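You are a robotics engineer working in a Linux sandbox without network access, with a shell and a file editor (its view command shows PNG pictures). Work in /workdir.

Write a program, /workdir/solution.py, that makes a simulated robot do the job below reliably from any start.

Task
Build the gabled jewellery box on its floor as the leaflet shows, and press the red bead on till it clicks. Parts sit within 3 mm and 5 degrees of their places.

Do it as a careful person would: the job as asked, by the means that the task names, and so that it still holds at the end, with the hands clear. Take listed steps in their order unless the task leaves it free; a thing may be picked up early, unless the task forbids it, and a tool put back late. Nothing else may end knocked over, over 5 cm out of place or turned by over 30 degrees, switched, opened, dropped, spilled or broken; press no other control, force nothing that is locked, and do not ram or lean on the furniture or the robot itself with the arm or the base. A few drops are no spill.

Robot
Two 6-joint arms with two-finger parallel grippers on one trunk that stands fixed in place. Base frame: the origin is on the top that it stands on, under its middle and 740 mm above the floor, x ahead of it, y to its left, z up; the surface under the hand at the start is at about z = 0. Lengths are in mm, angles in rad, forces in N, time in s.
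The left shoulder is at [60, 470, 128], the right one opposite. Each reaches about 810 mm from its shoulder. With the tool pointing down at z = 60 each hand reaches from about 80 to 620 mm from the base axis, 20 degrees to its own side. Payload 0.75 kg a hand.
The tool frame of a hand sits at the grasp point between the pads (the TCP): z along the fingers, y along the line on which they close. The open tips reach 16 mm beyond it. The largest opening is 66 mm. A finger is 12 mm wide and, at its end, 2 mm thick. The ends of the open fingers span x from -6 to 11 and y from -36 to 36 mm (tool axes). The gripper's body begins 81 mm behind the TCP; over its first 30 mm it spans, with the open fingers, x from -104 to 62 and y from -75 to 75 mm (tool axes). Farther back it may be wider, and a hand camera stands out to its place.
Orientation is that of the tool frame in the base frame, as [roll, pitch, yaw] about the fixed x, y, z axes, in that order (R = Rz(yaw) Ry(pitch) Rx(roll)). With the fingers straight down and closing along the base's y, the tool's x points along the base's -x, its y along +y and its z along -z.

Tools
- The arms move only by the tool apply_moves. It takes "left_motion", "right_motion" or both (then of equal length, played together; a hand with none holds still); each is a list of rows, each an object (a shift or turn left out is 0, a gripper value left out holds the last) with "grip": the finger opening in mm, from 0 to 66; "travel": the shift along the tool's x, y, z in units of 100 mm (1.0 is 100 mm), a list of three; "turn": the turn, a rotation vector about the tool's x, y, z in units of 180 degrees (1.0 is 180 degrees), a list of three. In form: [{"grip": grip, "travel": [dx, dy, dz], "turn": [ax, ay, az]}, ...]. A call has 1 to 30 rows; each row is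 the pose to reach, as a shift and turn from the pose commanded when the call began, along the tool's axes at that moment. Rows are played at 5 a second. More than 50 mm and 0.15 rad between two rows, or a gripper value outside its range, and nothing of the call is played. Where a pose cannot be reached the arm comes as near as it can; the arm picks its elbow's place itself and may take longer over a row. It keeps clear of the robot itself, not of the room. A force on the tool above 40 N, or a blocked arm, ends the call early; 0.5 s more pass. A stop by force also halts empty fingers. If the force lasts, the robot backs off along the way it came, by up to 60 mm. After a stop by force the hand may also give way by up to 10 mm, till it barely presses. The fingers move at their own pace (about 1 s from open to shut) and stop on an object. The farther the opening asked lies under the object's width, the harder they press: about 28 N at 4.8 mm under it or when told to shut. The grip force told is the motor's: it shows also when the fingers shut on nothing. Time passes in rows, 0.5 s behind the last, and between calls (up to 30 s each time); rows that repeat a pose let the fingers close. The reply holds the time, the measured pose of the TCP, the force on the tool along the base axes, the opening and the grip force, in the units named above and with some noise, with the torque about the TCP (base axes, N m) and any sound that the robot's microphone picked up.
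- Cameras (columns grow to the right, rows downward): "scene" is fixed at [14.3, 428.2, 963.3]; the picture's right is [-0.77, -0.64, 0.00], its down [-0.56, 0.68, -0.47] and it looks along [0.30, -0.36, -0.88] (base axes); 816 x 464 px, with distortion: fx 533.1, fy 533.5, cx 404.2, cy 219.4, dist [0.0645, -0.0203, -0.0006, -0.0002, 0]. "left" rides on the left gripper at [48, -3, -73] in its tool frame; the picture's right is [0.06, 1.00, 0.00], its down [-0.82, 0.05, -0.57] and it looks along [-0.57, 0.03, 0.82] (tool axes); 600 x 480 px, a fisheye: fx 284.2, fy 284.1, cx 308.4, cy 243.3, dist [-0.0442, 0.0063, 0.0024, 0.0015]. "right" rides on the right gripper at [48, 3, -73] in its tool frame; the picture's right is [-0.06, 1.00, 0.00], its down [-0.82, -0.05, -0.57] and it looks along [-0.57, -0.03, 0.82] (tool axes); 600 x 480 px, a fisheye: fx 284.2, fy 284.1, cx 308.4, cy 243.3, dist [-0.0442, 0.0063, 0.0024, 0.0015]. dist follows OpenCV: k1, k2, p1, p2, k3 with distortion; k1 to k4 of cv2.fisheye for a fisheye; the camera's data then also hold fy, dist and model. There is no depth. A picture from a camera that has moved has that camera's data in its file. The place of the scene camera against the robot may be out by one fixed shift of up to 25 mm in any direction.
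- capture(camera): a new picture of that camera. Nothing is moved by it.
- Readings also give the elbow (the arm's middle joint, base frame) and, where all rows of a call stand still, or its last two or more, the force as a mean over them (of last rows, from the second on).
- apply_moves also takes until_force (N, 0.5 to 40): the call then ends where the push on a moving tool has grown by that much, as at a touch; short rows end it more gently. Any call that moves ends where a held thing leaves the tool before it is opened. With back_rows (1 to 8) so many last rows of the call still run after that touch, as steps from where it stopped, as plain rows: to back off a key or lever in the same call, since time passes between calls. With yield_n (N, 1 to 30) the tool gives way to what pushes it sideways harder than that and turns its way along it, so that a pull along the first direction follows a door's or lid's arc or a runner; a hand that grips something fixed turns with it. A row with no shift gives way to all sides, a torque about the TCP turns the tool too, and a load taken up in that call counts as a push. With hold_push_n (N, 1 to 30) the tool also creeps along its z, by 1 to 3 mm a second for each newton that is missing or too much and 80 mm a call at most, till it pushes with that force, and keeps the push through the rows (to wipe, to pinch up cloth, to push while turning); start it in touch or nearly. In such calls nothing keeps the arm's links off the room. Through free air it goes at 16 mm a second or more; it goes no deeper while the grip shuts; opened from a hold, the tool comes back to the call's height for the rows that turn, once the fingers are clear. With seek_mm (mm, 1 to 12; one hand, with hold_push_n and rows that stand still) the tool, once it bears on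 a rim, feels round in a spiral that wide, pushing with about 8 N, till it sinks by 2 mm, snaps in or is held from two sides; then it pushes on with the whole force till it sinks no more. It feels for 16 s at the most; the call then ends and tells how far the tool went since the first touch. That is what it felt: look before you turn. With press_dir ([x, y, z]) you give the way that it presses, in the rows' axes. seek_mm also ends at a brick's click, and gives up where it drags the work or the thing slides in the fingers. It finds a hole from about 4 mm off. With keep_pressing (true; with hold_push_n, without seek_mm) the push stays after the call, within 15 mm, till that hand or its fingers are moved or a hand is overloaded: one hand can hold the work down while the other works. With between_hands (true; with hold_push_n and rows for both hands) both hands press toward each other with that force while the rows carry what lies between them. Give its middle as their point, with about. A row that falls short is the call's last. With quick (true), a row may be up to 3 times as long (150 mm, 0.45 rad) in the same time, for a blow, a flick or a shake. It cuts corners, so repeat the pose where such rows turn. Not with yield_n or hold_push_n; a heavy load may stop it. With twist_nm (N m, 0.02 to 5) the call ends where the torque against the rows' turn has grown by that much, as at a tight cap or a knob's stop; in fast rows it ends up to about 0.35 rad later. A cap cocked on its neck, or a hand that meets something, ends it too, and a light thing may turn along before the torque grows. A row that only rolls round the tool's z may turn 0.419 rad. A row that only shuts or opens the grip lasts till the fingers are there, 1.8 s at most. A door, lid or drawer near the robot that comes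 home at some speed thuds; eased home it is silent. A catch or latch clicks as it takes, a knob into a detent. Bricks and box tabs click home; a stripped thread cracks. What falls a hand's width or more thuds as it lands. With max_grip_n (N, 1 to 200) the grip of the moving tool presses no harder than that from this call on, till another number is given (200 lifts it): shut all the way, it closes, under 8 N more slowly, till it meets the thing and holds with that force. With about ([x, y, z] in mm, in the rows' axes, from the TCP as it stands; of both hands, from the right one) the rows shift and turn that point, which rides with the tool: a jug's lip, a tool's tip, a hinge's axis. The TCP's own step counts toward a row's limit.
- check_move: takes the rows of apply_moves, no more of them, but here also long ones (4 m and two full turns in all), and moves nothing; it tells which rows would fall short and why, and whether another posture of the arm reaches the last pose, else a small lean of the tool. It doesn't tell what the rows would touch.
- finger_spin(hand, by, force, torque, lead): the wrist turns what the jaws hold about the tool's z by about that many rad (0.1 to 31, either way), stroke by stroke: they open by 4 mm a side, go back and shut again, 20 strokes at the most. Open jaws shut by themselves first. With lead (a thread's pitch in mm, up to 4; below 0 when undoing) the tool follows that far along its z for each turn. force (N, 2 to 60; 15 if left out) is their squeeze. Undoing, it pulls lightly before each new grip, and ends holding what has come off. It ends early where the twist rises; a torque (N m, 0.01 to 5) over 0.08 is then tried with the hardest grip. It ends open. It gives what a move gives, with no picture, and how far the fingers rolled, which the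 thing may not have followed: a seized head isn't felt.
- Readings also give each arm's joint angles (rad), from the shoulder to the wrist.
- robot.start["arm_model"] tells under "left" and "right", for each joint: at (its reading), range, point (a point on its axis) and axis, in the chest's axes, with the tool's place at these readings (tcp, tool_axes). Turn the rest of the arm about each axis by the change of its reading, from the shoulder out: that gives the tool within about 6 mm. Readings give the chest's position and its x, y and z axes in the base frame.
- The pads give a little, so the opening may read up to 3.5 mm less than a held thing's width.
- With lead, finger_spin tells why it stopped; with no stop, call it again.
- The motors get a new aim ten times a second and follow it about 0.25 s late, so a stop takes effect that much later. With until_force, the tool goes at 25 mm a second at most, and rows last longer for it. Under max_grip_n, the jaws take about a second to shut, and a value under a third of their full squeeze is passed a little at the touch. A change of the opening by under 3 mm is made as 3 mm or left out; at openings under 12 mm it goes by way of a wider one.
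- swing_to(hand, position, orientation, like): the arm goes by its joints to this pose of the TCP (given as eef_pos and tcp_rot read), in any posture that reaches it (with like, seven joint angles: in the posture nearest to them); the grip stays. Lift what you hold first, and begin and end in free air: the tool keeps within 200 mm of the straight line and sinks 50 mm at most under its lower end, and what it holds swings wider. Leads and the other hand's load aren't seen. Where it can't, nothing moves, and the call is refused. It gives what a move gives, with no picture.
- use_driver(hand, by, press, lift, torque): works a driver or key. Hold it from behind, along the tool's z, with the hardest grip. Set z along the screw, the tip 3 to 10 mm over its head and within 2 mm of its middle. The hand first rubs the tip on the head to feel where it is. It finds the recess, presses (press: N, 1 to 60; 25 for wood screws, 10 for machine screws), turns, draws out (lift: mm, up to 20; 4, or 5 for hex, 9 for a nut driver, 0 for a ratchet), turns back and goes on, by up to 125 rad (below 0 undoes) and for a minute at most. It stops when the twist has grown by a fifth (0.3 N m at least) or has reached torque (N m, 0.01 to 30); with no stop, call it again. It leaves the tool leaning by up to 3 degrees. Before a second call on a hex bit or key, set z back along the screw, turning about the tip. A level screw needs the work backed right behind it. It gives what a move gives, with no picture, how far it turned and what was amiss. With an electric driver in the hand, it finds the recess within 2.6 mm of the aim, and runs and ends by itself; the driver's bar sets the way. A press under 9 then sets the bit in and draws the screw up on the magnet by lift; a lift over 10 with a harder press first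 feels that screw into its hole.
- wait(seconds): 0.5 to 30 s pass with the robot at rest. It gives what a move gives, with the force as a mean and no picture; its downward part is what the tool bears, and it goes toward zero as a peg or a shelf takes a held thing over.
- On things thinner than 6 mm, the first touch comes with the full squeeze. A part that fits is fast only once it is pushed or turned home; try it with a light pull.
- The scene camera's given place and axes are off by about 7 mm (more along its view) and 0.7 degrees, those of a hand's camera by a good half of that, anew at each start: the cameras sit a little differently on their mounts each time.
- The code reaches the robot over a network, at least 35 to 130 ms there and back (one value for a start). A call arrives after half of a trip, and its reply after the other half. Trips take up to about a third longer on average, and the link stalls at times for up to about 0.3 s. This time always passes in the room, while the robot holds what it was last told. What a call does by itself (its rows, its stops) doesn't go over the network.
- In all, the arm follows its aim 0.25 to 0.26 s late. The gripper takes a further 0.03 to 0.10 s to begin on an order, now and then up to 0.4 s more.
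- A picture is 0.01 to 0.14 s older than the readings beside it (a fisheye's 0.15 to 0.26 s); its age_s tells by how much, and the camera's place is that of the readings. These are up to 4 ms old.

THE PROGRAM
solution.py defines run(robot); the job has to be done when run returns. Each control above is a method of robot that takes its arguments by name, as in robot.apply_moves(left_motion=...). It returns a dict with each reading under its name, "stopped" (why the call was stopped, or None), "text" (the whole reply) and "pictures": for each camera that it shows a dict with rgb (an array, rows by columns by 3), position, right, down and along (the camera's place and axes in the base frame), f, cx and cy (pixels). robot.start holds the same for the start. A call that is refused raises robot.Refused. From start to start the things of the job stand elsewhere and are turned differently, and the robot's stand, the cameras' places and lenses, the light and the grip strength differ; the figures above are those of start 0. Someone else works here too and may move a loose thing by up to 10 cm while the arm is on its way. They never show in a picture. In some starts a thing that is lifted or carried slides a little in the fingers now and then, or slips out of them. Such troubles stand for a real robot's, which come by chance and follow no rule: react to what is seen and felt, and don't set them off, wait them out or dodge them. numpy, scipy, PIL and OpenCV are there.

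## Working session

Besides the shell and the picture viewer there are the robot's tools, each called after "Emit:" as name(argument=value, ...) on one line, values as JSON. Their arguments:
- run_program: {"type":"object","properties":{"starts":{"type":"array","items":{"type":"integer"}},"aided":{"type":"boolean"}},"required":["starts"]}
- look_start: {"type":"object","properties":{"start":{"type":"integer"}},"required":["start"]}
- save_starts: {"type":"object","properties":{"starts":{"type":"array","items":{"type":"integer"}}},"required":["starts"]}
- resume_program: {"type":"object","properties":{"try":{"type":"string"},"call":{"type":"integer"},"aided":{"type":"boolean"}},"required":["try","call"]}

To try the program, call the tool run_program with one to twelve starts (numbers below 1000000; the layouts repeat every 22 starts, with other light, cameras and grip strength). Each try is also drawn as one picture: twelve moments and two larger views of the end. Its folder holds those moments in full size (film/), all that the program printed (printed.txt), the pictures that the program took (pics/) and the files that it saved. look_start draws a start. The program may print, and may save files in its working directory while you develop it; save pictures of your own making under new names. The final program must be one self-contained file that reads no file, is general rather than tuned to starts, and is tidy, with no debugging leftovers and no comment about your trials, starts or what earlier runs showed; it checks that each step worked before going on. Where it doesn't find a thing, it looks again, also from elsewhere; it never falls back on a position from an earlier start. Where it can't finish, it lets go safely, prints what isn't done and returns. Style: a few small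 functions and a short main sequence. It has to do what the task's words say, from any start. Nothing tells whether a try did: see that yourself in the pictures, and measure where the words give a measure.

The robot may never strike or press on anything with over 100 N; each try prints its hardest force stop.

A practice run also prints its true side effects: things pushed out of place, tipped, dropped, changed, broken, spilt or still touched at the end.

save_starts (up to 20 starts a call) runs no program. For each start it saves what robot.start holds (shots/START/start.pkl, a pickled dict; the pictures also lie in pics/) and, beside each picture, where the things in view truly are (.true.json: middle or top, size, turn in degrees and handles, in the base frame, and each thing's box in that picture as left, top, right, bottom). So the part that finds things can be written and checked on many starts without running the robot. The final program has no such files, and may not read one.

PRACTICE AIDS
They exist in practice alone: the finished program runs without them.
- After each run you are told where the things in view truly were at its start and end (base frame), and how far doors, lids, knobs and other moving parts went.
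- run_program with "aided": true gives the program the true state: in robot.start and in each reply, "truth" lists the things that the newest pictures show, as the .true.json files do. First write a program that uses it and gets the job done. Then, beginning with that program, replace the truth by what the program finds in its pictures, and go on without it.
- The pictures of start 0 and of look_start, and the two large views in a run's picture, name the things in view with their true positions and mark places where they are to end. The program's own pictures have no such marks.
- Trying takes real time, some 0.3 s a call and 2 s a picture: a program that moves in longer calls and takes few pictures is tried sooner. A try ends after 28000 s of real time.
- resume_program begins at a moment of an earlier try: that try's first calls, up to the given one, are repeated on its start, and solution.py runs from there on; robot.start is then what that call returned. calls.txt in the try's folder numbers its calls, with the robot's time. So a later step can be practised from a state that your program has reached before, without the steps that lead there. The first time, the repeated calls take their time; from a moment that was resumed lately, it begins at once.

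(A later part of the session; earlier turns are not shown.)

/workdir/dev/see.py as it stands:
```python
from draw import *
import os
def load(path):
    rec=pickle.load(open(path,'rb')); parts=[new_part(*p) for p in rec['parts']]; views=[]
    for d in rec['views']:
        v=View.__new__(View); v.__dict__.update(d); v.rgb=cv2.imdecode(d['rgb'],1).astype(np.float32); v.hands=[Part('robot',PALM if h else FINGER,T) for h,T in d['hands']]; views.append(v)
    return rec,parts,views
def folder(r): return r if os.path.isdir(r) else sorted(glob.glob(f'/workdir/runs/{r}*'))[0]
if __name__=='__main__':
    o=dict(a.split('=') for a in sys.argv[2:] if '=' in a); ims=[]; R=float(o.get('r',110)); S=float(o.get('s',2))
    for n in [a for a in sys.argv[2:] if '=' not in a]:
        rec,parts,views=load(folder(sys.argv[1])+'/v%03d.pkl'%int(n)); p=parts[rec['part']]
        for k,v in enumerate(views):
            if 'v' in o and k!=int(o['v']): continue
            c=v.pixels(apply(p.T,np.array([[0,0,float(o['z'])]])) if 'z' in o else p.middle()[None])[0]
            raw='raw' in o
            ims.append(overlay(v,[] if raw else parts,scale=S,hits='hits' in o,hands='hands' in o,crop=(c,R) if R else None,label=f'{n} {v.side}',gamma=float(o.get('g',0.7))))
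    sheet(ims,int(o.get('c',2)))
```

```bash
cd /workdir && sed -n 420,520p src/60_work.py; cat src/90_main.py; cat src/40_arm.py
```

```text
            return
        if step.kind in PLAY:
            part.T = goal
            fit(views, self.parts, {part: (goal, np.array(PLAY[step.kind]) * [2, 2, 1, 1, 1, 1])}, (5, 3), self.fixed)
        self.tick_off(step, part)

    def tick_off(self, step, part):
        step.part, step.seat = part, part.T
        self.fixed.append(part)
        self.unsure.discard(part)

    # ------------------------------------------------------------ what to do next

    def plan(self, step, parts):
        """The plainest and easiest plan for one of a step's parts, or for the one that is held."""
        arms = sorted(self.arms, key=lambda arm: arm is not self.holder())
        planner = plans_from_hand if self.holder() else plans_from_rest
        for plans in zip(*[planner([Room(arm, self.without(part)) for arm in arms], part, step) for part in parts]):
            if any(plans):
                return min(filter(None, plans), key=lambda plan: plan.cost)
        raise Lost(parts[0], 'is out of reach')

    def carry_out(self, plan, step):
        if plan.purpose == 'drag':
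            return self.drag(plan)
        if not plan.arm.load:
            self.take(plan, step)
        if plan.purpose == 'hold' or (plan.part in self.strays and step.kind in TWINS):
            self.unsure.add(plan.part)
            self.strays.discard(plan.part)
        elif plan.purpose == 'seat':
            self.put_in(plan, step)
        else:
            self.put_down(plan)

    def make_sure(self, part, step):
        """Has a close look at a part whose pose is in doubt."""
        if self.holder():
            self.examine(self.holder(), step)
        elif step.is_over(part, 6, 5):
            self.check(step, part, self.views_of(part))
            self.unsure.discard(part)
        else:
            self.inspect(part)

    def work_on(self, step):
        """Does the next thing that a step needs. A part that lies within the box comes before its like."""
        arm = self.holder()
        parts = [arm.load] if arm else [part for part in self.parts if part.kind == step.kind and part not in self.fixed]
        parts = [part for part in parts if (np.abs(part.points()[:, :2]) < (60, 100)).all(1).any()] or parts
        doubtful = [part for part in parts if part in self.unsure]
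        if arm and arm.setbacks > 5:
            self.put_aside(arm)
        elif doubtful:
            self.make_sure(doubtful[0], step)
        elif not arm and step.kind in self.missing() and (step.searches < 3 or not parts):
            step.searches += 1
            self.find_missing(self.survey())
        else:
            self.carry_out(self.plan(step, parts), step)

    def recover(self, trouble, step):
        """Notes what a trouble has put in doubt, and gets the hands clear."""
        arm = self.holder()
        if arm:
            arm.grip(0)
            arm.load.T, arm.setbacks = arm.tool() @ inv(arm.grasp), arm.setbacks + 1
            self.unsure.add(arm.load)
            if arm.gap < EMPTY:
                self.dropped(arm, step)
        elif isinstance(trouble, Lost) and trouble.part in self.unsure:
            self.parts.remove(trouble.part)
        elif isinstance(trouble, Lost):
            self.unsure.add(trouble.part)
        for arm in self.arms:
            inside = arm.load and step.has_entered(arm.load)
            if not inside and self.room(arm).clearance_at(arm.q, self.bulk(arm)) < 15:
                with contextlib.suppress(Trouble):
                    arm.back_off(HOVER * (Z if arm.load else way_out(arm.tool())))

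    def dropped(self, arm, step):
        """A part that has left the fingers is looked for in its place if it was over that, else everywhere."""
        part, arm.load = arm.load, None
        if step.is_over(part, 6, 5):
            part.T = step.place(part)
        else:
            self.parts.remove(part)

    def clear_away(self):
        """Lets go of what is still held, and takes both hands away from the box."""
        with contextlib.suppress(Trouble):
            if self.holder():
                self.put_aside(self.holder())
        for arm in self.arms * 2:
            with contextlib.suppress(Trouble):
                self.park(arm)


# ---------------------------------------------------------------- the job

EFFORTS = 45


def build(shop, steps):
    """Works on the first step that is not done, till all are or one has had all its efforts."""
    while undone := [step for step in steps if step.part not in shop.fixed]:
        step = undone[0]
        step.efforts += 1
        if step.efforts > EFFORTS:
            raise Trouble(f'the {step.kind} could not be put in')
        try:
            shop.work_on(step)
        except Trouble as trouble:
            print(f'{step.kind}: {trouble}')
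            shop.recover(trouble, step)


def run(robot):
    shop, steps = Workshop(robot), instructions()
    try:
        shop.find_missing(shop.calibrate())
        build(shop, steps)
    except Trouble as trouble:
        print(f'Giving up: {trouble}')
    shop.clear_away()
    undone = [step.kind for step in steps if step.part not in shop.fixed]
    print(f'Not done: {", ".join(undone)}.' if undone else 'The box is built and its bead is pressed on.')
# ---------------------------------------------------------------- the arms

UPPER_ARM, FOREARM, HAND, BEND = 305.85, 300., 199.7, 0.196
LOWEST = np.array([-2.9, -1.7, 0.1, -2.9, 0.05, -2.9])
HIGHEST = np.array([2.9, 1.17, 3.0, 2.9, 2.1, 2.9])
STIFFNESS = 1000. * np.array([82, 250, 250, 58, 105, 12])
RUN_UP = np.array([(-2, 4, 20), (-5, 11, 28), (-5, 11, 28), (-3, 6, 20), (-1, 1.5, 13), (0, 0, 8), (0, 0, 7), (0, 0, 7),
                   (0, 0, 3.5), (0, 0, 0)])
SLEEVE = lathe(*[(38, z) for z in range(-30, 340, 20)], sides=10)
CALIBRATION_SPREAD = np.array([80, 80, 6, 0.03, 0.03, 0.2] + [0.05] * 6 + [4, 4, 4, 0.008, 0.008, 0.008])


def chain(q):
    """Elbow, wrist and tool pose, seen from the shoulder."""
    angle = np.moveaxis(np.degrees(q), -1, 0)
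    waist = turn(Z, angle[0])
    forearm = waist @ turn(Y, angle[1] + angle[2])
    R = forearm @ turn(Z, angle[3]) @ turn(Y, angle[4]) @ turn(Z, angle[5])
    elbow = (waist @ turn(Y, angle[1] + np.degrees(BEND)))[..., 2] * UPPER_ARM
    wrist = elbow + forearm[..., 2] * FOREARM
    return elbow, wrist, pose(R, wrist + R[..., 2] * HAND)


def solve_chain(T):
    """Joint angles for tool poses seen from the shoulder."""
    wrist = T[..., :3, 3] - HAND * T[..., :3, 2]
    span = norm(wrist, axis=-1)
    fold = np.arccos(np.clip((span ** 2 - UPPER_ARM ** 2 - FOREARM ** 2) / (2 * UPPER_ARM * FOREARM), -1, 1))
    lean = np.arccos(wrist[..., 2] / span) - np.arctan2(FOREARM * np.sin(fold), UPPER_ARM + FOREARM * np.cos(fold))
    waist = np.arctan2(wrist[..., 1], wrist[..., 0])
    W = np.swapaxes(turn(Z, np.degrees(waist)) @ turn(Y, np.degrees(lean + fold)), -1, -2) @ T[..., :3, :3]
    return np.stack([waist, lean - BEND, fold + BEND, np.arctan2(W[..., 1, 2], W[..., 0, 2]),
                     np.arccos(np.clip(W[..., 2, 2], -1, 1)), np.arctan2(W[..., 2, 1], -W[..., 2, 0])], -1)


def sag_and_friction(q):
    """How far the motors' aim has to lie beyond q for the arm's weight, and to make a joint move."""
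    elbow, wrist, tool = chain(q)
    load = norm((elbow + wrist + 0.5 * tool[:3, 3])[:2]) / 1000
    return np.radians([(0, -1.4 * load, -0.6, 0, -0.1, 0), (0.3, 0.15 + 0.7 * load, 0.5, 0.2, 0.2, 0.2)])


def droop(q, heading):
    sag, friction = sag_and_friction(q)
    return sag + friction * heading


def give(q, force):
    """How far the motors' aim has to lie beyond q for the tool to push with a force."""
    slopes = (chain(q + 1e-5 * np.eye(6))[2] - chain(q)[2])[:, :3, 3] / 1e-5
    return slopes @ force / STIFFNESS


class Trouble(Exception):
    """A part of the work did not go as planned."""


class Arm:
    """One arm. Its readings differ from the truth by a calibration that it learns from its own pictures."""

    def __init__(self, robot, side):
        self.robot, self.side, self.sign = robot, side, 1 if side == 'left' else -1
        self.shoulder = pose(p=(60, 470 * self.sign, 128))
        self.mirror = np.array([-self.sign, 1, 1, -self.sign, 1, -self.sign])
        self.heading, self.bias, self.pushing, self.clicked = np.zeros(6), 0, False, False
        self.read(robot.start)
        self.aim = self.q
        self.mount = inv(self.shoulder @ chain(self.q)[2]) @ picture_pose(robot.start['pictures'][side])
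        self.errors, self.sightings = np.zeros(18), []
        self.load, self.grasp, self.opening, self.setbacks = None, None, 66, 0

    def read(self, reply):
        R = Rotation.from_euler('xyz', reply[self.side + '_tcp_rot']).as_matrix()
        self.q = solve_chain(inv(self.shoulder) @ pose(R, reply[self.side + '_eef_pos']))
        self.gap, self.force = reply[self.side + '_finger_gap'], np.array(reply[self.side + '_wrist_force'])
        self.clicked |= any(sound in reply.get('text', '') for sound in ('click', 'snap'))
        return reply

    def moved(self, reply, aim):
        """Takes note of a motion's reply; a call that is cut short leaves the aim where the tool is."""
        self.read(reply)
        self.aim = aim
        if reply['stopped'] or 'out of reach' in reply['text']:
            self.aim, self.heading, self.pushing = self.q, np.zeros(6), False
            raise Trouble(reply['stopped'] or f'the {self.side} arm fell short')
        return reply

    def root(self, errors=None):
        return pose(p=(-350, 70, 0)) @ self.shoulder @ twist((self.errors if errors is None else errors)[:6])

    def tool(self, q=None, errors=None):
        errors = self.errors if errors is None else errors
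        return self.root(errors) @ chain((self.q if q is None else q) + errors[6:12])[2]

    def camera(self, q=None, errors=None):
        errors = self.errors if errors is None else errors
        return self.tool(q, errors) @ self.mount @ twist(errors[12:])

    def joints(self, T):
        return solve_chain(inv(self.root()) @ T) - self.errors[6:12]

    def learn(self, view):
        """Refits the calibration with the camera's pose that a view has given."""
        variance = inv(view.information + np.diag([1e-3] * 3 + [10] * 3)) + np.diag([0.15] * 3 + [3e-6] * 3)
        self.sightings.append((view.q, inv(view.T), np.linalg.cholesky(inv(variance)).T))
        q, seen, weights = (np.array(column) for column in zip(*self.sightings))

        def misfit(errors):
            miss = np.einsum('nij,nj->ni', weights, untwist(seen @ self.camera(q, errors)))
            miss /= (1 + (miss * miss).sum(1, keepdims=True) / 20) ** 0.25
            return np.r_[miss.ravel(), errors / CALIBRATION_SPREAD]
        self.errors = least_squares(misfit, self.errors, x_scale=CALIBRATION_SPREAD, max_nfev=8).x

    def strain(self, q):
        """0 for an easy posture, growing toward full stretch, the joints' ends and a straight wrist; inf beyond."""
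        span = (UPPER_ARM + FOREARM) * np.cos((q[..., 2] + min(self.errors[8], 0) - BEND) / 2)
        room = np.minimum(q - LOWEST, HIGHEST - q).min(-1)
        shares = np.stack([(span - 540) / 58, 1 - room / 0.25, (0.65 - q[..., 4]) / 0.4])
        return np.where(shares.max(0) < 1, (np.maximum(shares, 0) ** 2).sum(0), np.inf)

    def postures(self, T, rise=0):
        """The joint angles for tool poses, and the strain of moving between them and poses higher by rise."""
        q, raised = self.joints(T), self.joints(shifted(T, rise * Z))
        return q, np.where(np.abs(raised - q).max(-1) < 1, np.maximum(self.strain(q), self.strain(raised)), np.inf)

    def swing(self, q):
        """Goes straight through joint space to q, in halves where the whole way is refused."""
        heading = np.clip(self.heading + (q - self.q) / 0.01, -1, 1)
        aim = q + droop(q, heading)
        T = self.shoulder @ chain(aim)[2]
        try:
            reply = self.robot.swing_to(hand=self.side, position=T[:3, 3].tolist(),
                                        orientation=Rotation.from_matrix(T[:3, :3]).as_euler('xyz').tolist(),
                                        like=np.insert(aim * self.mirror, 2, 0).tolist())
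        except self.robot.Refused as refusal:
            if np.abs(q - self.q).max() < 0.3:
                raise Trouble(f'the {self.side} arm cannot swing on: {refusal}') from None
            self.swing((self.q + q) / 2)
            return self.swing(q)
        self.heading = heading
        self.moved(reply, aim)

    def play(self, aims):
        """Leads the motors' aim through these joint angles, in rows that are short enough."""
        path = [self.aim]
        for aim in aims:
            distance, angle = gap_between(chain(path[-1])[2], chain(aim)[2])
            self.heading = np.clip(self.heading + (aim - path[-1]) / sag_and_friction(aim)[1], -1, 1)
            path += list(np.linspace(path[-1], aim, int(max(distance / 35, angle / 6)) + 2)[1:])
        for k in range(1, len(path), 30):
            steps = untwist(inv(chain(self.aim)[2]) @ chain(np.array(path[k:k + 30]))[2])
            rows = [{'travel': (x[:3] / 100).tolist(), 'turn': (x[3:] / np.pi).tolist()} for x in steps]
            self.moved(self.send(rows), path[k:k + 30][-1])

    def send(self, rows):
        try:
            return self.robot.apply_moves(**{self.side + '_motion': rows})
        except self.robot.Refused as refusal:
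            raise Trouble(f'the {self.side} arm cannot move on: {refusal}') from None

    def follow(self, poses, pushes=0):
        """Goes through poses, allowing for sag and friction, and for the forces with which the tool is to push."""
        last, heading, aims = self.q, self.heading, []
        if not self.pushing:
            self.bias = self.aim - last - droop(last, heading)
        for q, push in zip(self.joints(poses), np.broadcast_to(pushes, (len(poses), 3))):
            heading = np.clip(heading + (q - last) / 0.003, -1, 1)
            aims.append(q + droop(q, heading) + self.bias + give(q, push))
            last = q
        self.pushing = np.any(push)
        self.play(aims)

    def slide(self, T, push=0):
        """Goes along a straight line to T."""
        distance, angle = gap_between(self.tool(), T)
        count = int(min(max(distance / 15, angle / 4) + 1, 30))
        self.follow(between(self.tool(), T, np.arange(1, count + 1) / count), push)

    def back_off(self, way):
        self.slide(shifted(self.tool(), way))

    def aim_for(self, T):
        """The motors' aim for a pose nearby, if sag and friction stay as they are."""
        return self.aim + self.joints(T) - self.q

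    def aim_along(self, way):
        """The motors' aim that shifts the tool, and does not turn it."""
        shift = chain(self.joints(shifted(self.tool(), way)))[2] - chain(self.q)[2]
        return solve_chain(shifted(chain(self.aim)[2], shift[..., :3, 3]))

    def outward(self):
        return unit((self.tool() - self.root())[:3, 3] * [1, 1, 0])

    def around(self, aim, offsets):
        """Aims at offsets from an aim, which are given outward from the shoulder, across, and up."""
        T = chain(aim)[2]
        out = unit(T[:3, 3] * [1, 1, 0])
        return solve_chain(shifted(T, offsets @ np.array([out, np.cross(Z, out), Z])))

    def come_down(self, aim):
        """Backs off, up and aside, and comes in to an aim, so that the joints' friction acts alike each time."""
        self.play([self.aim_along(12 * Z), *self.around(aim, RUN_UP)])

    def sink(self, way):
        self.play(self.aim_along(np.outer((0.3, 0.6, 0.85, 1), way)))

    def stir(self, way, radius):
        """Goes round in a spiral about an aim that is shifted by way; a part that has caught on a rim slips in."""
        radii, angles = radius * np.r_[np.linspace(0.4, 1, 9), np.linspace(1, 0, 17)], np.arange(26) * np.pi / 3
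        self.play(self.around(self.aim_along(way), np.c_[radii * np.sin(angles), radii * np.cos(angles), 0 * radii]))

    def bear(self, force):
        """Lets the blocked tool bear straight down with this force."""
        change = give(self.q, (self.force - force * Z) * [0.5, 0.5, 1])
        self.play(self.aim + np.outer((0.25, 0.5, 0.75, 1), change))
        self.rest()
        sag, friction = sag_and_friction(self.q)
        self.heading = np.clip((self.aim - self.q - sag) / friction, -1, 1)

    def grip(self, opening):
        self.read(self.send([{'grip': float(opening)}]))

    def rest(self, seconds=0.5):
        self.heading = 0.85 * self.heading
        return self.read(self.robot.wait(seconds=seconds))

    def look(self, other, spread=(1, 0.004)):
        picture = self.robot.capture(camera=self.side)['pictures'][self.side]
        view = View(picture, self.camera(), spread, self.hand() + other.hand())
        view.q, view.arm = self.q, self
        return view

    def hand(self):
        return hand_parts(self.tool(), self.gap)

    def forearm(self, q):
        """Points on a sleeve round the forearm."""
        elbow, wrist, _ = chain(q + self.errors[6:12])
        axis = unit(wrist - elbow)
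        side = unit(np.cross(axis, Z))
        return apply(self.root() @ pose(np.c_[side, np.cross(axis, side), axis], elbow), SLEEVE)
```

```bash
cd /workdir && cat src/50_plan.py
```

```text
# ---------------------------------------------------------------- keeping clear

SHELF, BACK_WALL = 610, 290
TRUNK = lathe(*[(50, z) for z in range(0, 700, 15)])
PEDESTAL = lathe(*[(110, z) for z in (0, 25)], *[(75, z) for z in range(40, 190, 15)], sides=32)


@functools.cache
def hand_points(gap):
    """Points on a hand, the denser the nearer to the fingertips."""
    points = np.vstack([part.points() for part in hand_parts(pose(), gap)])
    return np.vstack([thinned(points, 13), points[points[:, 2] > -25]])


def carried_points(gap, part, held):
    """Points on a hand and on the part that it holds, if any, in the tool's frame."""
    load = [apply(inv(held), thinned(part.shape.points, 8))] if part else []
    return np.vstack([hand_points(round(gap)), *load])


class Room:
    """All that one arm has to keep clear of: the parts, the trunk, and the other arm in some postures."""

    def __init__(self, arm, parts, other=None, postures=()):
        robot = [apply(arm.root() @ inv(arm.shoulder), TRUNK)]
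        for q in postures:
            robot += [other.forearm(q), apply(other.tool(q), hand_points(round(other.gap)))]
        self.arm, self.robot = arm, cKDTree(np.vstack(robot))
        self.own_base = cKDTree(apply(shifted(arm.root(), -128 * Z), PEDESTAL))
        self.things = cKDTree(np.vstack([part.points() for part in parts]), balanced_tree=False)

    def clearance(self, points, most=26):
        """Distance from points to the furniture and the things, or to a margin round the robot."""
        near = [tree.query(points, distance_upper_bound=most + margin)[0].min() - margin
                for tree, margin in ((self.things, 0), (self.robot, 25), (self.own_base, 10))]
        return min(*near, points[:, 2].min(), SHELF - points[:, 2].max(), BACK_WALL - points[:, 0].max(), most)

    def clearance_at(self, q, load):
        """The clearance of the forearm and of load, which are points that ride with the tool."""
        return min(self.clearance(apply(self.arm.tool(q), load)), self.clearance(self.arm.forearm(q)))

    def passable(self, a, b, load, needed):
        """Whether the swing from a to b keeps the needed clearance."""
        way = travel_between(*self.arm.tool(np.array([np.linspace(a, b, 9)[:-1], np.linspace(a, b, 9)[1:]]))).sum()
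        qs = np.linspace(a, b, int(way / 14) + 3)[1:]
        return all(self.clearance_at(q, load) > needed(q) for q in RANDOM.permutation(qs))

    def retreats(self, q):
        """Postures farther from the work than q."""
        T = self.arm.tool(q)
        axes = [Z, unit((self.arm.root() - T)[:3, 3] * [1, 1, 0])]
        ways = np.array([(40, 0), (50, 50), (100, 0), (110, 90), (200, 40), (220, 170)]) @ axes
        return np.vstack([self.arm.joints(shifted(T, ways)), q - np.outer((0.12, 0.3, 0.6), np.eye(6)[1])])

    def route(self, goal, load):
        """Postures to swing through in order to get to goal, or None."""
        ends = np.array([self.arm.q, goal])
        tools, clear = self.arm.tool(ends), np.array([self.clearance_at(q, load) for q in ends])
        detours = ends.mean(0) + RANDOM.standard_normal((8, 6)) * 0.4 - 0.5 * np.eye(6)[1]
        stops = np.vstack([self.retreats(ends[0]), self.retreats(ends[1]), detours])
        stops = np.vstack([ends, stops[((LOWEST < stops) & (stops < HIGHEST)).all(1)]])
        for least, growth in ((25, 0.15), (12, 0.15), (8, 0.04)):
            def needed(q):
                return min(least, *(clear + growth * travel_between(tools, self.arm.tool(q)))) - 2
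            route = clear[1] > 0 and shortest_way(stops, lambda a, b: self.passable(a, b, load, needed))
            if route:
                return route
        return None


def travel_between(A, B):
    """About how far the farthest point of a hand goes between two tool poses."""
    distance, degrees = gap_between(A, B)
    return distance + 2 * degrees


def shortest_way(stops, passable):
    """The shortest chain of passable steps from the first of the stops to the second, or None."""
    costs, proven = np.abs(stops - stops[:, None]).max(2) + 0.5, set()
    while True:
        before, way = dijkstra(costs, indices=0, return_predecessors=True)[1], [1]
        while way[0] > 0:
            way.insert(0, before[way[0]])
        if way[0] < 0:
            return None
        for step in itertools.pairwise(way):
            if step not in proven and not passable(*stops[list(step)]):
                costs[step] = 0
                break
            proven.add(step)
        else:
            return list(stops[way[1:]])


# ---------------------------------------------------------------- grasps

def pinches(xs, ys, zs, axes, width):
    return [(point, axis, width) for point in itertools.product(xs, ys, zs) for axis in axes]


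PAD = np.array([2., 0., 9.])
LIFT, HOVER, SLACK, SCOOP = 45., 28., 12, 50
AROUND = [turn(Z, degrees) @ X for degrees in range(0, 180, 30)]
PINCHES = {'post': pinches([0], [0], [52, 64], [X, Y], 16),
           'long wall': pinches([0], [0], [15, 60], [X], 5), 'short wall': pinches([0], [0], [15, 60], [X], 5),
           'insert': pinches([0], [0], [42], [X], 7), 'frame': pinches([0], [0], [19], [X], 16),
           'gable': pinches([0], [0], [28], [X], 5), 'panel': pinches([3], [0], [16], [Y], 22),
           'beam': pinches([0], [0], [10.5], [X], 17) + pinches([0], [0], [20], AROUND, 5),
           'bead': pinches([0], [0], [9.5], AROUND, 16)}
SPARE_PINCHES = {
    'post': pinches([0], [0], [10, 24, 38], [X, Y], 16),
    'long wall': pinches([0], [-70, -40, 0, 40, 70], [5, 70], [X], 5) + pinches([0], [-70, 70], [37.5], [X], 5),
    'short wall': pinches([0], [-31, 0, 31], [5, 70], [X], 5) + pinches([0], [-31, 31], [37.5], [X], 5),
    'insert': pinches([-35, 35], [0], [18], [X], 4) + pinches([0], [-68.5, 68.5], [18], [Y], 4)
    + pinches([-32, 32], [0], [13], [Z], 26) + pinches([0], [-50, 50], [42], [X], 7),
    'frame': pinches([0], [-89, 89], [4], [Z], 8) + pinches([0], [-40, 40], [19], [X], 16),
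    'gable': pinches([0], [-20, 20], [20.5], [X], 5) + pinches([0], [-33, 33], [4.5], [X], 5)
    + pinches([0], [0], [-1.7], [X], 5) + pinches([-5.5, 0, 5.5], [0], [54], [Y], 5),
    'panel': pinches([-26, 26], [-83, -45, 45, 83], [2.5], [Z], 5) + pinches([0], [-83, 83], [2.5], [Z], 5),
    'beam': pinches([0], [-50, 50], [0, 5.3, 10.5], [X], 17) + pinches([-3, 3], [-35, 35], [5.3], [Z], 11),
    'bead': []}


def records(grasps):
    """Each grasp has the tool's pose in the part's frame once it holds, and the pose and opening that it shuts from."""
    fields = [('held', float, (4, 4)), ('start', float, (4, 4)), ('width', float), ('opening', float), ('cost', float)]
    return np.array(grasps, fields).view(np.recarray)


def clears(kind, T, opening):
    return SHAPES[kind].depth(apply(T, hand_points(opening))).max() < -1


def pinch_poses(kind, point, axis, width, degrees):
    """Poses of the tool, so many degrees apart, in which the pads pinch a point and the hand clears the part."""
    down = X if axis[2] else -Z
    axes = np.array([np.c_[np.cross(s * axis, down), s * axis, down] for s in SIGNS])
    poses = pose(axes[:, None] @ turn(Y, np.arange(-180, 180, degrees)), point).reshape(-1, 4, 4) @ pose(p=-PAD)
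    return [T for T in poses if clears(kind, T, width + 3)]


@functools.cache
def usual_grasps(kind):
    """The grasps that are fit for putting a part in."""
    return records([(T, T, width, width + SLACK, 6 * (width < PINCHES[kind][0][2]))
                    for point, axis, width in PINCHES[kind] for T in pinch_poses(kind, point, axis, width, 5)])


@functools.cache
def all_grasps(kind):
    return records(usual_grasps(kind).tolist() + [
        (T, T, width, width + SLACK, 2)
        for point, axis, width in SPARE_PINCHES[kind] for T in pinch_poses(kind, point, axis, width, 10)])


@functools.cache
def scoops(kind):
    """Grasps that begin askew, with one finger under a free edge, which it lifts as it shuts."""
    found = []
    for grasp, s, degrees in itertools.product(all_grasps(kind), SIGNS, (0, 15, 28, 36)):
        edge = grasp.held @ pose(turn(X, -s * degrees), (0, s * (grasp.width / 2 + 2), 4))
        start = edge @ pose(p=(0, -s * SCOOP / 2, -4))
        if grasp.cost and clears(kind, start, SCOOP):
            found.append((grasp.held, start, grasp.width, SCOOP, 2.5 + (degrees / 30) ** 2))
    return records(found)


@functools.cache
def touches(kind):
    """Poses in which both fingertips stand on a face of a thin plate."""
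    opening, level = (40, 11) if kind == 'gable' else (55, 37.5)
    poses = [pose(turn(Y, 90 * s) @ pointing(azimuth, tilt), (-2.5 * s, 0, level)) @ pose(p=(-2, 0, -17 - 0.09 * abs(tilt)))
             for s in SIGNS for azimuth in range(0, 360, 180 if kind == 'gable' else 45) for tilt in range(-30, 46, 15)]
    return records([(T, T, 0, opening, 1 - abs(T[0, 2])) for T in poses])


def is_usual(kind, held):
    return min(norm(apply(held, PAD[None]) - point) for point, _, _ in PINCHES[kind]) < 12


# ---------------------------------------------------------------- getting hold of a part

def awkwardness(T):
    """Grows as the hand's camera comes to lie above the fingers, where they hide what is under them."""
    return 2 * np.maximum(T[..., 2, 0], 0) + 0.5 * np.maximum(T[..., 2, 2] + 0.6, 0)


def way_out(T):
    """Straight up for fingers that stand side by side, else back along them."""
    return Z if abs(T[2, 1]) < 0.3 and T[2, 2] < 0 else -T[:3, 2]


def headroom(T, opening):
    points = apply(T, hand_points(opening))
    return (points[:, 2] - ground(points)).min()


def tightness(room, T, q, rise, opening):
    """Grows as the open hand comes near to something on its way in to T; inf if it is too near."""
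    if headroom(T, opening) < 0.5:
        return np.inf
    hand = hand_points(opening)
    tips, rest = hand[hand[:, 2] > -5], hand[hand[:, 2] <= -5]
    near = min(room.clearance(apply(T, rest), 14), room.clearance(apply(T, tips), 10) + 4)
    if near > 4.5:
        before = np.vstack([apply(shifted(T, away * way_out(T)), hand) for away in (12, 30, rise)])
        near = min(near, room.clearance(before, 14) + 2 * (way_out(T)[2] < 1), room.clearance(room.arm.forearm(q)) - 10)
    return (max(14 - near, 0) / 8) ** 2 if near > 4.5 else np.inf


class Holds:
    """The grasps that one arm could get on a part, with the rough cost of getting each, and a closer check."""

    def __init__(self, room, part, grasps, costs=0, check=lambda k: 0, meetings=None):
        self.room, self.arm, self.part, self.grasps, self.meetings = room, room.arm, part, grasps, meetings
        self.costs, self.check = grasps.cost + costs, functools.cache(check)


def holding(room):
    arm = room.arm
    return Holds(room, arm.load, records([(arm.grasp, arm.grasp, arm.opening - SLACK, arm.opening, 0)]))


def taking(room, part, grasps):
    starts = part.T @ grasps.start
    q, strain = room.arm.postures(starts, LIFT)
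    return Holds(room, part, grasps, strain + 0.1 * awkwardness(starts),
                 lambda k: tightness(room, starts[k], q[k], LIFT, grasps.opening[k]))


def meeting_places(room, part, held, count):
    """Poses in the free air between the arms in which one of them can hold a part, and their costs."""
    places = pose(Rotation.random(1500, RANDOM).as_matrix(), RANDOM.uniform((-170, 20, 200), (-90, 120, 280), (1500, 3)))
    places = places @ part.shape.centred
    q, costs = room.arm.postures(places @ held)
    costs = costs + awkwardness(places @ held) / 4 + gap_between(part.T, places)[1] / 300
    points = thinned(carried_points(0, part, held), 20)
    free = [k for k in np.argsort(costs)[:count] if costs[k] < np.inf and room.clearance_at(q[k], points) > 25]
    return places[free], costs[free]


def receiving(giving, rooms, grasps):
    """How the other arm could take a part out of the hand that a plan has given it to."""
    own, room = sorted(rooms, key=lambda room: room.arm is not giving.arm)
    part, (places, costs) = giving.part, meeting_places(own, giving.part, giving.grasp.held, 250)
    starts = places[:, None] @ grasps.held
    q, strain = room.arm.postures(starts)
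    costs = costs[:, None] + strain + awkwardness(starts) / 4
    best = costs.argmin(0)
    giver, offered = cKDTree(apply(giving.grasp.held, hand_points(giving.grasp.width + SLACK))), cKDTree(part.shape.points)

    def check(k):
        hand = hand_points(grasps.opening[k])
        there, before = apply(grasps.held[k] @ pose(p=np.outer((0, -LIFT), Z)), hand)
        near = min(tree.query(points, distance_upper_bound=55)[0].min() - more
                   for tree, points, more in ((giver, there, 0), (giver, before, 22), (offered, before, -10)))
        return (max(26 - near, 0) / 10) ** 2 if near > 12 and room.clearance_at(q[best[k], k], hand) > 20 else np.inf
    return Holds(room, part, grasps, costs.min(0), check, places[best])


# ---------------------------------------------------------------- plans

class Plan:
    """How one arm gets hold of a part, where it brings it, and what for: to seat, put down, drag, or just hold it."""

    def __init__(self, holds, k, goal, cost, purpose):
        self.arm, self.part, self.grasp = holds.arm, holds.part, holds.grasps[k]
        self.meeting = None if holds.meetings is None else holds.meetings[k]
        self.goal, self.cost, self.purpose = goal, cost, purpose


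def plans_to_hold(options):
    """Plans that get hold of a part at all, each unlike those before it, and roughly the easiest first."""
    found = []
    for cost, i, k in sorted((cost, i, k) for i, holds in enumerate(options) for k, cost in enumerate(holds.costs) if cost < np.inf):
        holds, start = options[i], options[i].grasps.start[k]
        if any(arm is holds.arm and np.abs((start - T) * [25, 25, 25, 1]).max() < 8 for arm, T in found):
            continue
        if holds.check(k) < np.inf:
            found.append((holds.arm, start))
            yield Plan(holds, k, None, cost + holds.check(k), 'hold')


def direct_plan(options, goals, rise=LIFT, purpose='seat'):
    """The easiest plan that brings a part to one of some goals in one grasp, or None."""
    best, least = None, np.inf
    for holds in options:
        ends = goals[:, None] @ holds.grasps.held
        q, strain = holds.arm.postures(ends, rise)
        costs = holds.costs + strain + awkwardness(ends) + gap_between(holds.part.T, goals)[1][:, None] / 600
        for g, k in zip(*np.unravel_index(np.argsort(costs, None)[:400], costs.shape)):
            if costs[g, k] + 0.1 < least and costs[g, k] + holds.check(k) + 0.1 < least:
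                cost = costs[g, k] + holds.check(k) + tightness(holds.room, ends[g, k], q[g, k], rise, holds.grasps.opening[k])
                if cost < least:
                    best, least = Plan(holds, k, goals[g], cost, purpose), cost
    return best


def resting_places(part, room):
    """Poses in which a part would stand flat and free, on the board or on the table before it."""
    spots = np.mgrid[-230:101:25, -250:301:25].reshape(2, -1).T
    places = np.array([at(x, y, 0, degrees) for x, y in spots for degrees in range(0, 360, 30)])
    levels = ground(apply(places, block(*zip(part.shape.low - 5, part.shape.high + 5))))
    places[:, 2, 3] = levels[:, 0] - part.shape.low[2]
    places = places[(np.ptp(levels, axis=1) == 0) & (levels[:, 0] <= BOARD_TOP)]
    near = room.things.query(apply(shifted(places, 12 * Z), thinned(part.shape.points, 14)), distance_upper_bound=11.5)
    return places[np.isinf(near[0]).all(1)]


def ease(arm, poses, held, costs):
    """For each of some poses of a part, the least cost at which an arm gets there with one of some grasps."""
    some = np.flatnonzero(np.isfinite(costs) & (held[:, 2, 2] < 0.3))
    some = some[::len(some) // 30 + 1]
    tools = poses[:, None] @ held[some]
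    return (arm.postures(tools, LIFT)[1] + 0.5 * awkwardness(tools) + costs[some]).min(1, initial=np.inf)


def plan_by_way_of_table(options, rooms, goals, rise):
    """A plan that puts a part down where an arm can take it anew for its goal, or None."""
    part, found = options[0].part, []
    grasps, places = usual_grasps(part.kind), resting_places(part, rooms[0])
    ends = goals[:, None] @ grasps.held
    costs = np.min([ease(holds.arm, places, holds.grasps.held, holds.costs) for holds in options], 0)
    costs += np.min([ease(room.arm, places, grasps.held, grasps.cost + (room.arm.postures(ends, rise)[1] + awkwardness(ends)).min(0))
                     for room in rooms], 0)
    for k in np.argsort(costs)[:60]:
        plan = costs[k] < np.inf and direct_plan(options, places[k][None], purpose='put down')
        onward = plan and direct_plan([taking(room, new_part(part.kind, places[k]), grasps) for room in rooms], goals, rise)
        if onward:
            plan.cost += onward.cost
            found.append(plan)
        if len(found) > 3:
            break
    return min(found, key=lambda plan: plan.cost, default=None)


def plan_by_way_of_hands(options, rooms, goals, rise):
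    """A plan that gets hold of a part, if possible so that the other arm can take it over for its goal; or None."""
    plans = sorted(itertools.islice(plans_to_hold(options), 30), key=lambda plan: plan.cost)
    for plan in plans[:10]:
        if plan.cost < plans[0].cost + 2.5 and direct_plan([receiving(plan, rooms, usual_grasps(plan.part.kind))], goals, rise):
            return plan
    return plans[RANDOM.integers(2) % len(plans)] if plans else None


def rescues(rooms, part):
    """All the ways of taking a part from where it lies."""
    return [taking(room, part, grasps) for room in rooms for grasps in (all_grasps(part.kind), scoops(part.kind)) if len(grasps)]


def plan_to_drag(rooms, part):
    """A plan that slides a lying plate on, along a free way, toward where it overhangs the board; or None."""
    centre, outline = part.middle(), thinned(part.shape.points, 5)
    level = Rotation.align_vectors([np.sign(part.T[2, 0]) * Z], [part.T[:3, 0]])[0].as_matrix() @ part.T[:3, :3]
    flat = pose(level) @ part.shape.centred
    heading = np.degrees(np.arctan2(level[1, 1], level[0, 1]))

    def placed(stop):
        return at(*100 * stop[:2], BOARD_TOP + 2.5, 100 * stop[2]) @ flat

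    def crowding(stop):
        points = apply(placed(stop), outline) * [1, 1, 0] + (BOARD_TOP + 8) * Z
        return np.isfinite(rooms[0].things.query(points, distance_upper_bound=7.5)[0]).sum()

    def passable(a, b):
        counts = [crowding(stop) for stop in np.linspace(a, b, int(10 * norm(b - a)) + 2)]
        return counts[-1] == 0 and (np.diff(counts) <= 2).all()

    start = np.r_[centre[:2], 0] / 100
    turns = (np.arange(0, 360, 45) - heading + 180) % 360 - 180
    ends = np.array([(0, y, degrees) for y in range(-300, 381, 20) for degrees in turns if abs(degrees) < 100]) / 100
    ends[:, 0] = [(BOARD_X[0] + max(-apply(placed(end), outline)[:, 0].min() - 22, 20)) / 100 for end in ends]
    detours = np.c_[RANDOM.uniform(-1.4, 1.1, 200), RANDOM.uniform(-3.8, 3.8, 200), RANDOM.choice(turns, 200) / 100]
    detours = detours[np.argsort(norm(detours - start, axis=1))]
    detours = [stop for stop in detours if crowding(stop) == 0][:16]
    if part.kind == 'gable':
        ends = np.vstack([ends, start + RANDOM.uniform(-1, 1, (40, 3)) * [0.4, 0.4, 0.9]])
    ends = [end for end in ends[np.argsort(norm(ends - start, axis=1))] if crowding(end) == 0 and norm(end - start) > 0.06]
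    options = [taking(room, part, touches(part.kind)) for room in rooms]
    for end in ends[:20]:
        way = shortest_way(np.array([start, end, *detours]), passable)
        plan = way and direct_plan(options, placed(way[0])[None], purpose='drag')
        if plan and any(plans_to_hold(rescues(rooms, new_part(part.kind, placed(end))))):
            return plan
    return None


def plans_from_rest(rooms, part, step):
    """Plans for a part that lies somewhere, from the plainest to the most roundabout; each may be None."""
    options, rise = [taking(room, part, usual_grasps(part.kind)) for room in rooms], step.depth + HOVER
    yield direct_plan(options, step.goals_for(part), rise)
    yield part.kind in STEADY and plan_by_way_of_table(options, rooms, step.goals, rise)
    yield plan_by_way_of_hands(rescues(rooms, part), rooms, step.goals, rise)
    yield part.kind in PLATES and plan_to_drag(rooms, part)


def plans_from_hand(rooms, part, step):
    """Plans for the part that the first room's arm holds, in the same order."""
    arm, options, rise = rooms[0].arm, [holding(rooms[0])], step.depth + HOVER
    kept = Plan(options[0], 0, step.nearest_goal(part.T), 0, 'seat')
    yield step.has_entered(part) and kept
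    yield is_usual(part.kind, arm.grasp) and arm.setbacks < 3 and direct_plan(options, step.goals, rise)
    yield part.kind in STEADY and plan_by_way_of_table(options, rooms, step.goals, rise)
    yield direct_plan([receiving(kept, rooms, usual_grasps(part.kind))], step.goals, rise)
    yield plan_by_way_of_hands([receiving(kept, rooms, all_grasps(part.kind))], rooms, step.goals, rise)


# ---------------------------------------------------------------- choosing viewpoints

def viewpoints(arm, room, target, points, parts, others):
    """Postures, best first, from which an arm's camera sees points near a target, across the views from others."""
    azimuth, tilt, away = (a.ravel() for a in np.meshgrid(range(-180, 180, 10), range(5, 85, 10), (80, 120, 170, 240)))
    T = pose(pointing(azimuth, tilt), target) @ pose(p=-away[:, None] * Z)
    q, strain = arm.postures(T)
    eyes = (T @ arm.mount)[:, :3, 3]
    sight = unit(target - eyes)
    costs = 0.3 * strain + norm(target - eyes, axis=1) / 130 + 2 * (sight[:, 2] + 0.5) ** 2
    costs += sum(1.5 * (sight @ unit(target - eye)) ** 2 for eye in others)
    found = []
    for k in np.argsort(costs)[:np.isfinite(costs).sum()]:
        if len(found) < 25 and room.clearance_at(q[k], hand_points(66)) > 25:
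            hidden = trace(parts, eyes[k], unit(points - eyes[k]))[0] < norm(points - eyes[k], axis=1) - 2
            found.append((costs[k] + 3 * hidden.mean(), k))
    return [q[k] for _, k in sorted(found)]
```

```bash
cd /workdir; cat dev/hook.py; cat dev/lg; cat dev/t26.py; grep -n "STEP 15\|STEP15" runs/038_start*/log.txt | head
```

```text
# ================================================================ development hooks
import pickle, time, os, sys, traceback
np.set_printoptions(precision=2, suppress=True, linewidth=220)
DEV = dict(n=0, t=0, k=0, log=[]); TRUTH = []
LOG = open('log.txt', 'w')
def say(*a):
    print('%4d %5.0f' % (DEV['n'], DEV['t']), *a, file=LOG, flush=True)
def fmt(x, d=1): return '[' + ' '.join('%.*f' % (d, v) for v in x) + ']'
def dpose(A, B):
    """B against A in world axes"""
    return fmt(B[:3, 3] - A[:3, 3]) + fmt(np.degrees(Rotation.from_matrix(B[:3, :3] @ A[:3, :3].T).as_rotvec()))
class Spy:
    def __init__(s, robot): s._r = robot; s.start = robot.start; s.Refused = robot.Refused
    def __getattr__(s, name):
        f = getattr(s._r, name)
        def call(**kw):
            try: r = f(**kw)
            except Exception as e:
                say('REFUSED', name, e); raise
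            DEV['n'] += 1; DEV['t'] = r.get('t', DEV['t'])
            extra = [l for l in r['text'].split('\n') if not any(l.startswith(p) for p in ('t:', 'left_', 'right_', 'chest'))]
            if name != 'capture' and (r['stopped'] or any(w in l for l in extra for w in ('reach', 'sound', 'heard', 'click', 'thud', 'left the', 'short', 'touch', 'slid', 'push'))): say('   >>', name, r['stopped'], ' | '.join(extra)[:400])
            if r.get('truth'): DEV['truth'] = r['truth']; TRUTH.append((DEV['n'], r['truth']))
            return r
        return call
def wrap(cls, name, after=None, before=None):
    f = getattr(cls, name)
    def g(*a, **k):
        b = before(*a, **k) if before else None
        r = f(*a, **k)
        if after: after(r, b, *a, **k)
        return r
    setattr(cls, name, g)
def keep(tag, views, parts):
    DEV['k'] += 1
    rec = dict(tag=tag, n=DEV['n'], parts=[(p.kind, p.T) for p in parts], views=[dict(rgb=cv2.imencode('.png', v.rgb.astype(np.uint8))[1], focus=v.focus, centre=v.centre, lens=v.lens, T=v.T, expected=v.expected, spread=v.spread, size=v.size, side=v.arm.side, q=v.q,
          hands=[(h.shape is PALM, h.T) for h in v.hands], edges={k: v.edges[k] for k in ('found', 'good', 'owner') if k in v.edges} if hasattr(v, 'edges') else {}) for v in views])
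    return rec
_locate = Workshop.locate
def locate(self, part, views, frame, spread, supports={}):
    T0 = part.T; before = [(p.kind, p.T) for p in self.parts]; q = -1
    try:
        q = _locate(self, part, views, frame, spread, supports); return q
    finally:
        rec = keep('locate', views, self.parts); rec.update(part=self.parts.index(part), before=before, frame=frame, spread=spread, supports=[self.parts.index(p) for p in supports], props=list(supports.values()), fixed=[self.parts.index(p) for p in self.fixed])
        pickle.dump(rec, open('v%03d.pkl' % DEV['k'], 'wb'))
        step = DEV.get('step'); G = step.goals[gap_between(part.T, step.goals)[1].argmin()] if step else part.T
        near = step and step.kind == part.kind and norm((G - part.T)[:2, 3]) < 40
        say('  v%03d %s q%.2f' % (DEV['k'], part.kind, q), 'd%.1f/%.1f' % gap_between(T0, part.T), ('OFF ' + fmt(-step.misses(part, step.offset() @ G).mean(0) - step.depth * Z) + dpose(G, part.T).split(']')[1] + ']') if near else '', ' '.join('%.2f/%.1f' % (v.match, gap_between(v.expected, v.T)[0]) for v in views))
Workshop.locate = locate
def _slid(r, b, arm, T, *a, **k): say('    slide', arm.side[0], 'miss', dpose(T, arm.tool()), 'F', fmt(arm.force, 0), 'gap %.1f' % arm.gap)
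def _shifted(r, b, arm, way, *a, **k): say('    shift', arm.side[0], fmt(way), 'miss', dpose(shifted(b, way), arm.tool()), 'F', fmt(arm.force, 0))
wrap(Arm, 'follow', lambda r, b, arm, P, *a: _slid(r, b, arm, P[-1])); wrap(Arm, 'stir', lambda r, b, arm, d, rad: say('    stir', fmt(d), 'F', fmt(arm.force, 0))); wrap(Arm, 'sink', lambda r, b, arm, d: say('    sink', fmt(d), 'F', fmt(arm.force, 0)))
wrap(Arm, 'grip', lambda r, b, arm, o: say('    grip', arm.side[0], o, 'gap %.1f' % arm.gap, 'moved', dpose(b, arm.tool())), lambda arm, o: arm.tool())
def _describe(T):
    z = T[:3, 2]; return 'az%.0f t%.0f' % (np.degrees(np.arctan2(z[1], z[0])), np.degrees(np.arccos(min(1, -z[2]))))
def _plan(self, p, step):
    g = p.grasp
    say('PLAN', p.purpose, p.part.kind, p.arm.side, 'from', 'hand' if p.arm.load else 'OTHER' if self.holder() else fmt(p.part.middle(), 0) + ' ' + _describe(p.part.T @ g.start), 'pad', fmt(apply(g.held, PAD[None])[0], 0), 'SCOOP %.0f' % gap_between(g.start, g.held)[1] if g.opening == SCOOP else '',
        '' if p.goal is None else '-> ' + fmt(new_part(p.part.kind, p.goal).middle(), 0) + ' ' + _describe(p.goal @ g.held), 'cost %.2f' % p.cost, 'cpu %.0f' % time.process_time())
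wrap(Workshop, 'carry_out', None, _plan)
wrap(Workshop, 'examine', lambda r, b, self, arm, step: say('EXAMINED pad', fmt(apply(arm.grasp, PAD[None])[0], 0), 'change %.1f/%.1f' % gap_between(b @ pose(p=PAD), arm.grasp @ pose(p=PAD))), lambda self, arm, step: arm.grasp)
wrap(Workshop, 'watch', lambda r, b, self, arm, *a: say('  watch', fmt(self.other(arm).camera()[:3, 3], 0), _describe(self.other(arm).tool())))
def _found(r, b, self, views):
    pickle.dump(dict(keep('survey', views, self.parts), truth=TRUTH[-14:], fixed=[self.parts.index(p) for p in self.fixed], before=[(p.kind, p.T) for p in b]), open('survey%03d.pkl' % DEV['k'], 'wb'))
    say('found', DEV['k'], ' '.join('%s%s%s' % (p.kind, fmt(p.middle(), 0), fmt(p.T[2, :3])) for p in self.parts if p not in b), 'missing', self.missing(), 'cpu %.0f' % time.process_time())
wrap(Arm, 'bear', lambda r, b, arm, f: say('    bear', f, 'F', fmt(arm.force, 0), 'moved', dpose(b, arm.tool()), 'gap %.1f' % arm.gap, arm.clicked), lambda arm, f: arm.tool())
_search = search
def search(kind, evidence, spots):
    part, q = _search(kind, evidence, spots)
    if len(evidence.views) < 5:
        pickle.dump(dict(keep('inspect', evidence.views, evidence.parts + [part]), part=len(evidence.parts), truth=TRUTH[-3:]), open('v%03d.pkl' % DEV['k'], 'wb'))
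        say('  v%03d INSPECT' % DEV['k'], kind, 'q%.2f' % q, fmt(part.middle()), 'up', fmt(part.T[2, :3], 2), 'gain', fmt([evidence.gain(new_part(kind, part.T @ T)) for T in [pose(), *TWINS.get(kind, ())]], 0), 'cpu %.0f' % time.process_time())
    return part, q
wrap(Workshop, 'find_missing', _found, lambda self, views: list(self.parts))
def _stop(t):
    if STOP and not 'left the tool' in str(t): raise RuntimeError(t)
wrap(Workshop, 'recover', None, lambda self, t, step: (say('TROUBLE', repr(t)[:100], ' <- '.join(f.name for f in traceback.extract_tb(t.__traceback__)[::-1] if f.name not in ('g', 'build', 'work_on')), fmt(self.arms[0].tool()[:3, 3], 0), fmt(self.arms[1].tool()[:3, 3], 0)), _stop(t)))
def snapshot(shop, steps, k, name=None):
    ix = lambda p: None if p not in shop.parts else shop.parts.index(p)
    pickle.dump(dict(n=DEV['n'], k=k, parts=[(p.kind, p.T) for p in shop.parts], fixed=[ix(p) for p in shop.fixed], steps=[ix(s.part) for s in steps], seats=[s.seat for s in steps], unsure=[ix(p) for p in shop.unsure if p in shop.parts],
                     arms=[{a: ix(v) if a == 'load' else v for a, v in arm.__dict__.items() if a != 'robot'} for arm in shop.arms]), open(name or 'state%02d.pkl' % k, 'wb'))
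    if not name: say('STEP', k, steps[k].kind if k < len(steps) else 'end')
def restore(robot, path):
    s = pickle.load(open(path, 'rb')); shop = Workshop.__new__(Workshop); shop.arms = []
    shop.parts = [new_part(*p) for p in s['parts']]; shop.fixed = [shop.parts[i] for i in s['fixed']]; shop.strays = set()
    shop.unsure = {shop.parts[i] for i in s['unsure']} if 'unsure' in s else {p for p in shop.parts if p not in shop.fixed and p.kind in ('insert', 'panel', 'beam', 'bead')}
    for d in s['arms']:
        arm = Arm.__new__(Arm); arm.__dict__.update(dict(clicked=False, pushing=False, opening=66, setbacks=0, bias=0), **d); arm.robot = robot; arm.mirror = np.array([-arm.sign, 1, 1, -arm.sign, 1, -arm.sign]); shop.arms.append(arm)
        arm.load = None if arm.load is None else shop.parts[arm.load]
    steps = instructions()
    for step, i in zip(steps, s['steps']): step.part = None if i is None else shop.parts[i]
    for k, step in enumerate(steps): step.seat = s['seats'][k] if 'seats' in s else step.part and step.part.T
    DEV['n'] = s['n']
    return shop, steps
class Enough(Exception): pass
def _work(self, step):
    k = DEV['steps'].index(step)
    if k >= LAST: snapshot(self, DEV['steps'], k); raise Enough
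    if DEV.get('step') is not step: snapshot(self, DEV['steps'], k); DEV['step'] = step
    elif step.efforts > 3: snapshot(self, DEV['steps'], k, 'act%04d.pkl' % DEV['n'])
    if step.efforts > MOST: raise Enough
wrap(Workshop, 'work_on', None, _work)
wrap(Workshop, 'calibrate', lambda views, b, self: say('calibrated', ['%.2f' % v.match for v in views], 'cpu %.0f' % time.process_time()))
_build, _run = build, run
def build(shop, steps):
    DEV['steps'] = steps; _build(shop, steps); snapshot(shop, steps, len(steps))
def failed(e): say(' <- '.join('%s:%d' % (f.name, f.lineno) for f in traceback.extract_tb(e.__traceback__)[::-1]), repr(e)); print('FAILED', DEV['n'], repr(e))
def run(robot):
    robot = Spy(robot)
    try:
        if RESUME: build(*restore(robot, RESUME))
        else: _run(robot)
        print('calls', DEV['n'], DEV['t'])
    except Exception as e: failed(e)
#!/bin/bash
# lg RUN [from-step [to-step]]: compact log
f=$(ls -d /workdir/runs/${1%/} /workdir/runs/${1%/}* 2>/dev/null | head -1)/log.txt
awk -v a=${2:-0} -v b=${3:-99} '/ STEP /{k=$4} k>=a && k<=b' $f | grep -v -E "${SKIP:-grip|watch|slide}" | sed -E 's/^ *([0-9]+) +[0-9]+ +/\1 /; s/ (long |short )?[a-z]+ q/ q/; s/OFF //' | cut -c1-${W:-150}
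from see import *
ims=[]
for a in sys.argv[1:]:
    run,n=a.split(':'); rec,parts,views=load(folder(run)+'/v%03d.pkl'%int(n))
    for v in views[:2]:
        P=np.array([[0,0,178.]]); d=norm(v.T[:3,3]-P[0])
        r=int(284*22/d); ims.append(cv2.resize(overlay(v,[],scale=4,hits=False,hands=False,crop=(v.pixels(P)[0],r),label=a[4:],gamma=0.55),(390,390)))
sheet(ims,4)
runs/038_start10/log.txt:398: 922  1148 STEP 15 bead
runs/038_start11/log.txt:379: 852  1038 STEP 15 bead
runs/038_start14/log.txt:380: 848  1083 STEP 15 bead
runs/038_start14/log.txt:633:1463  2018 STEP 15 bead
runs/038_start17/log.txt:401: 901  1176 STEP 15 bead
```

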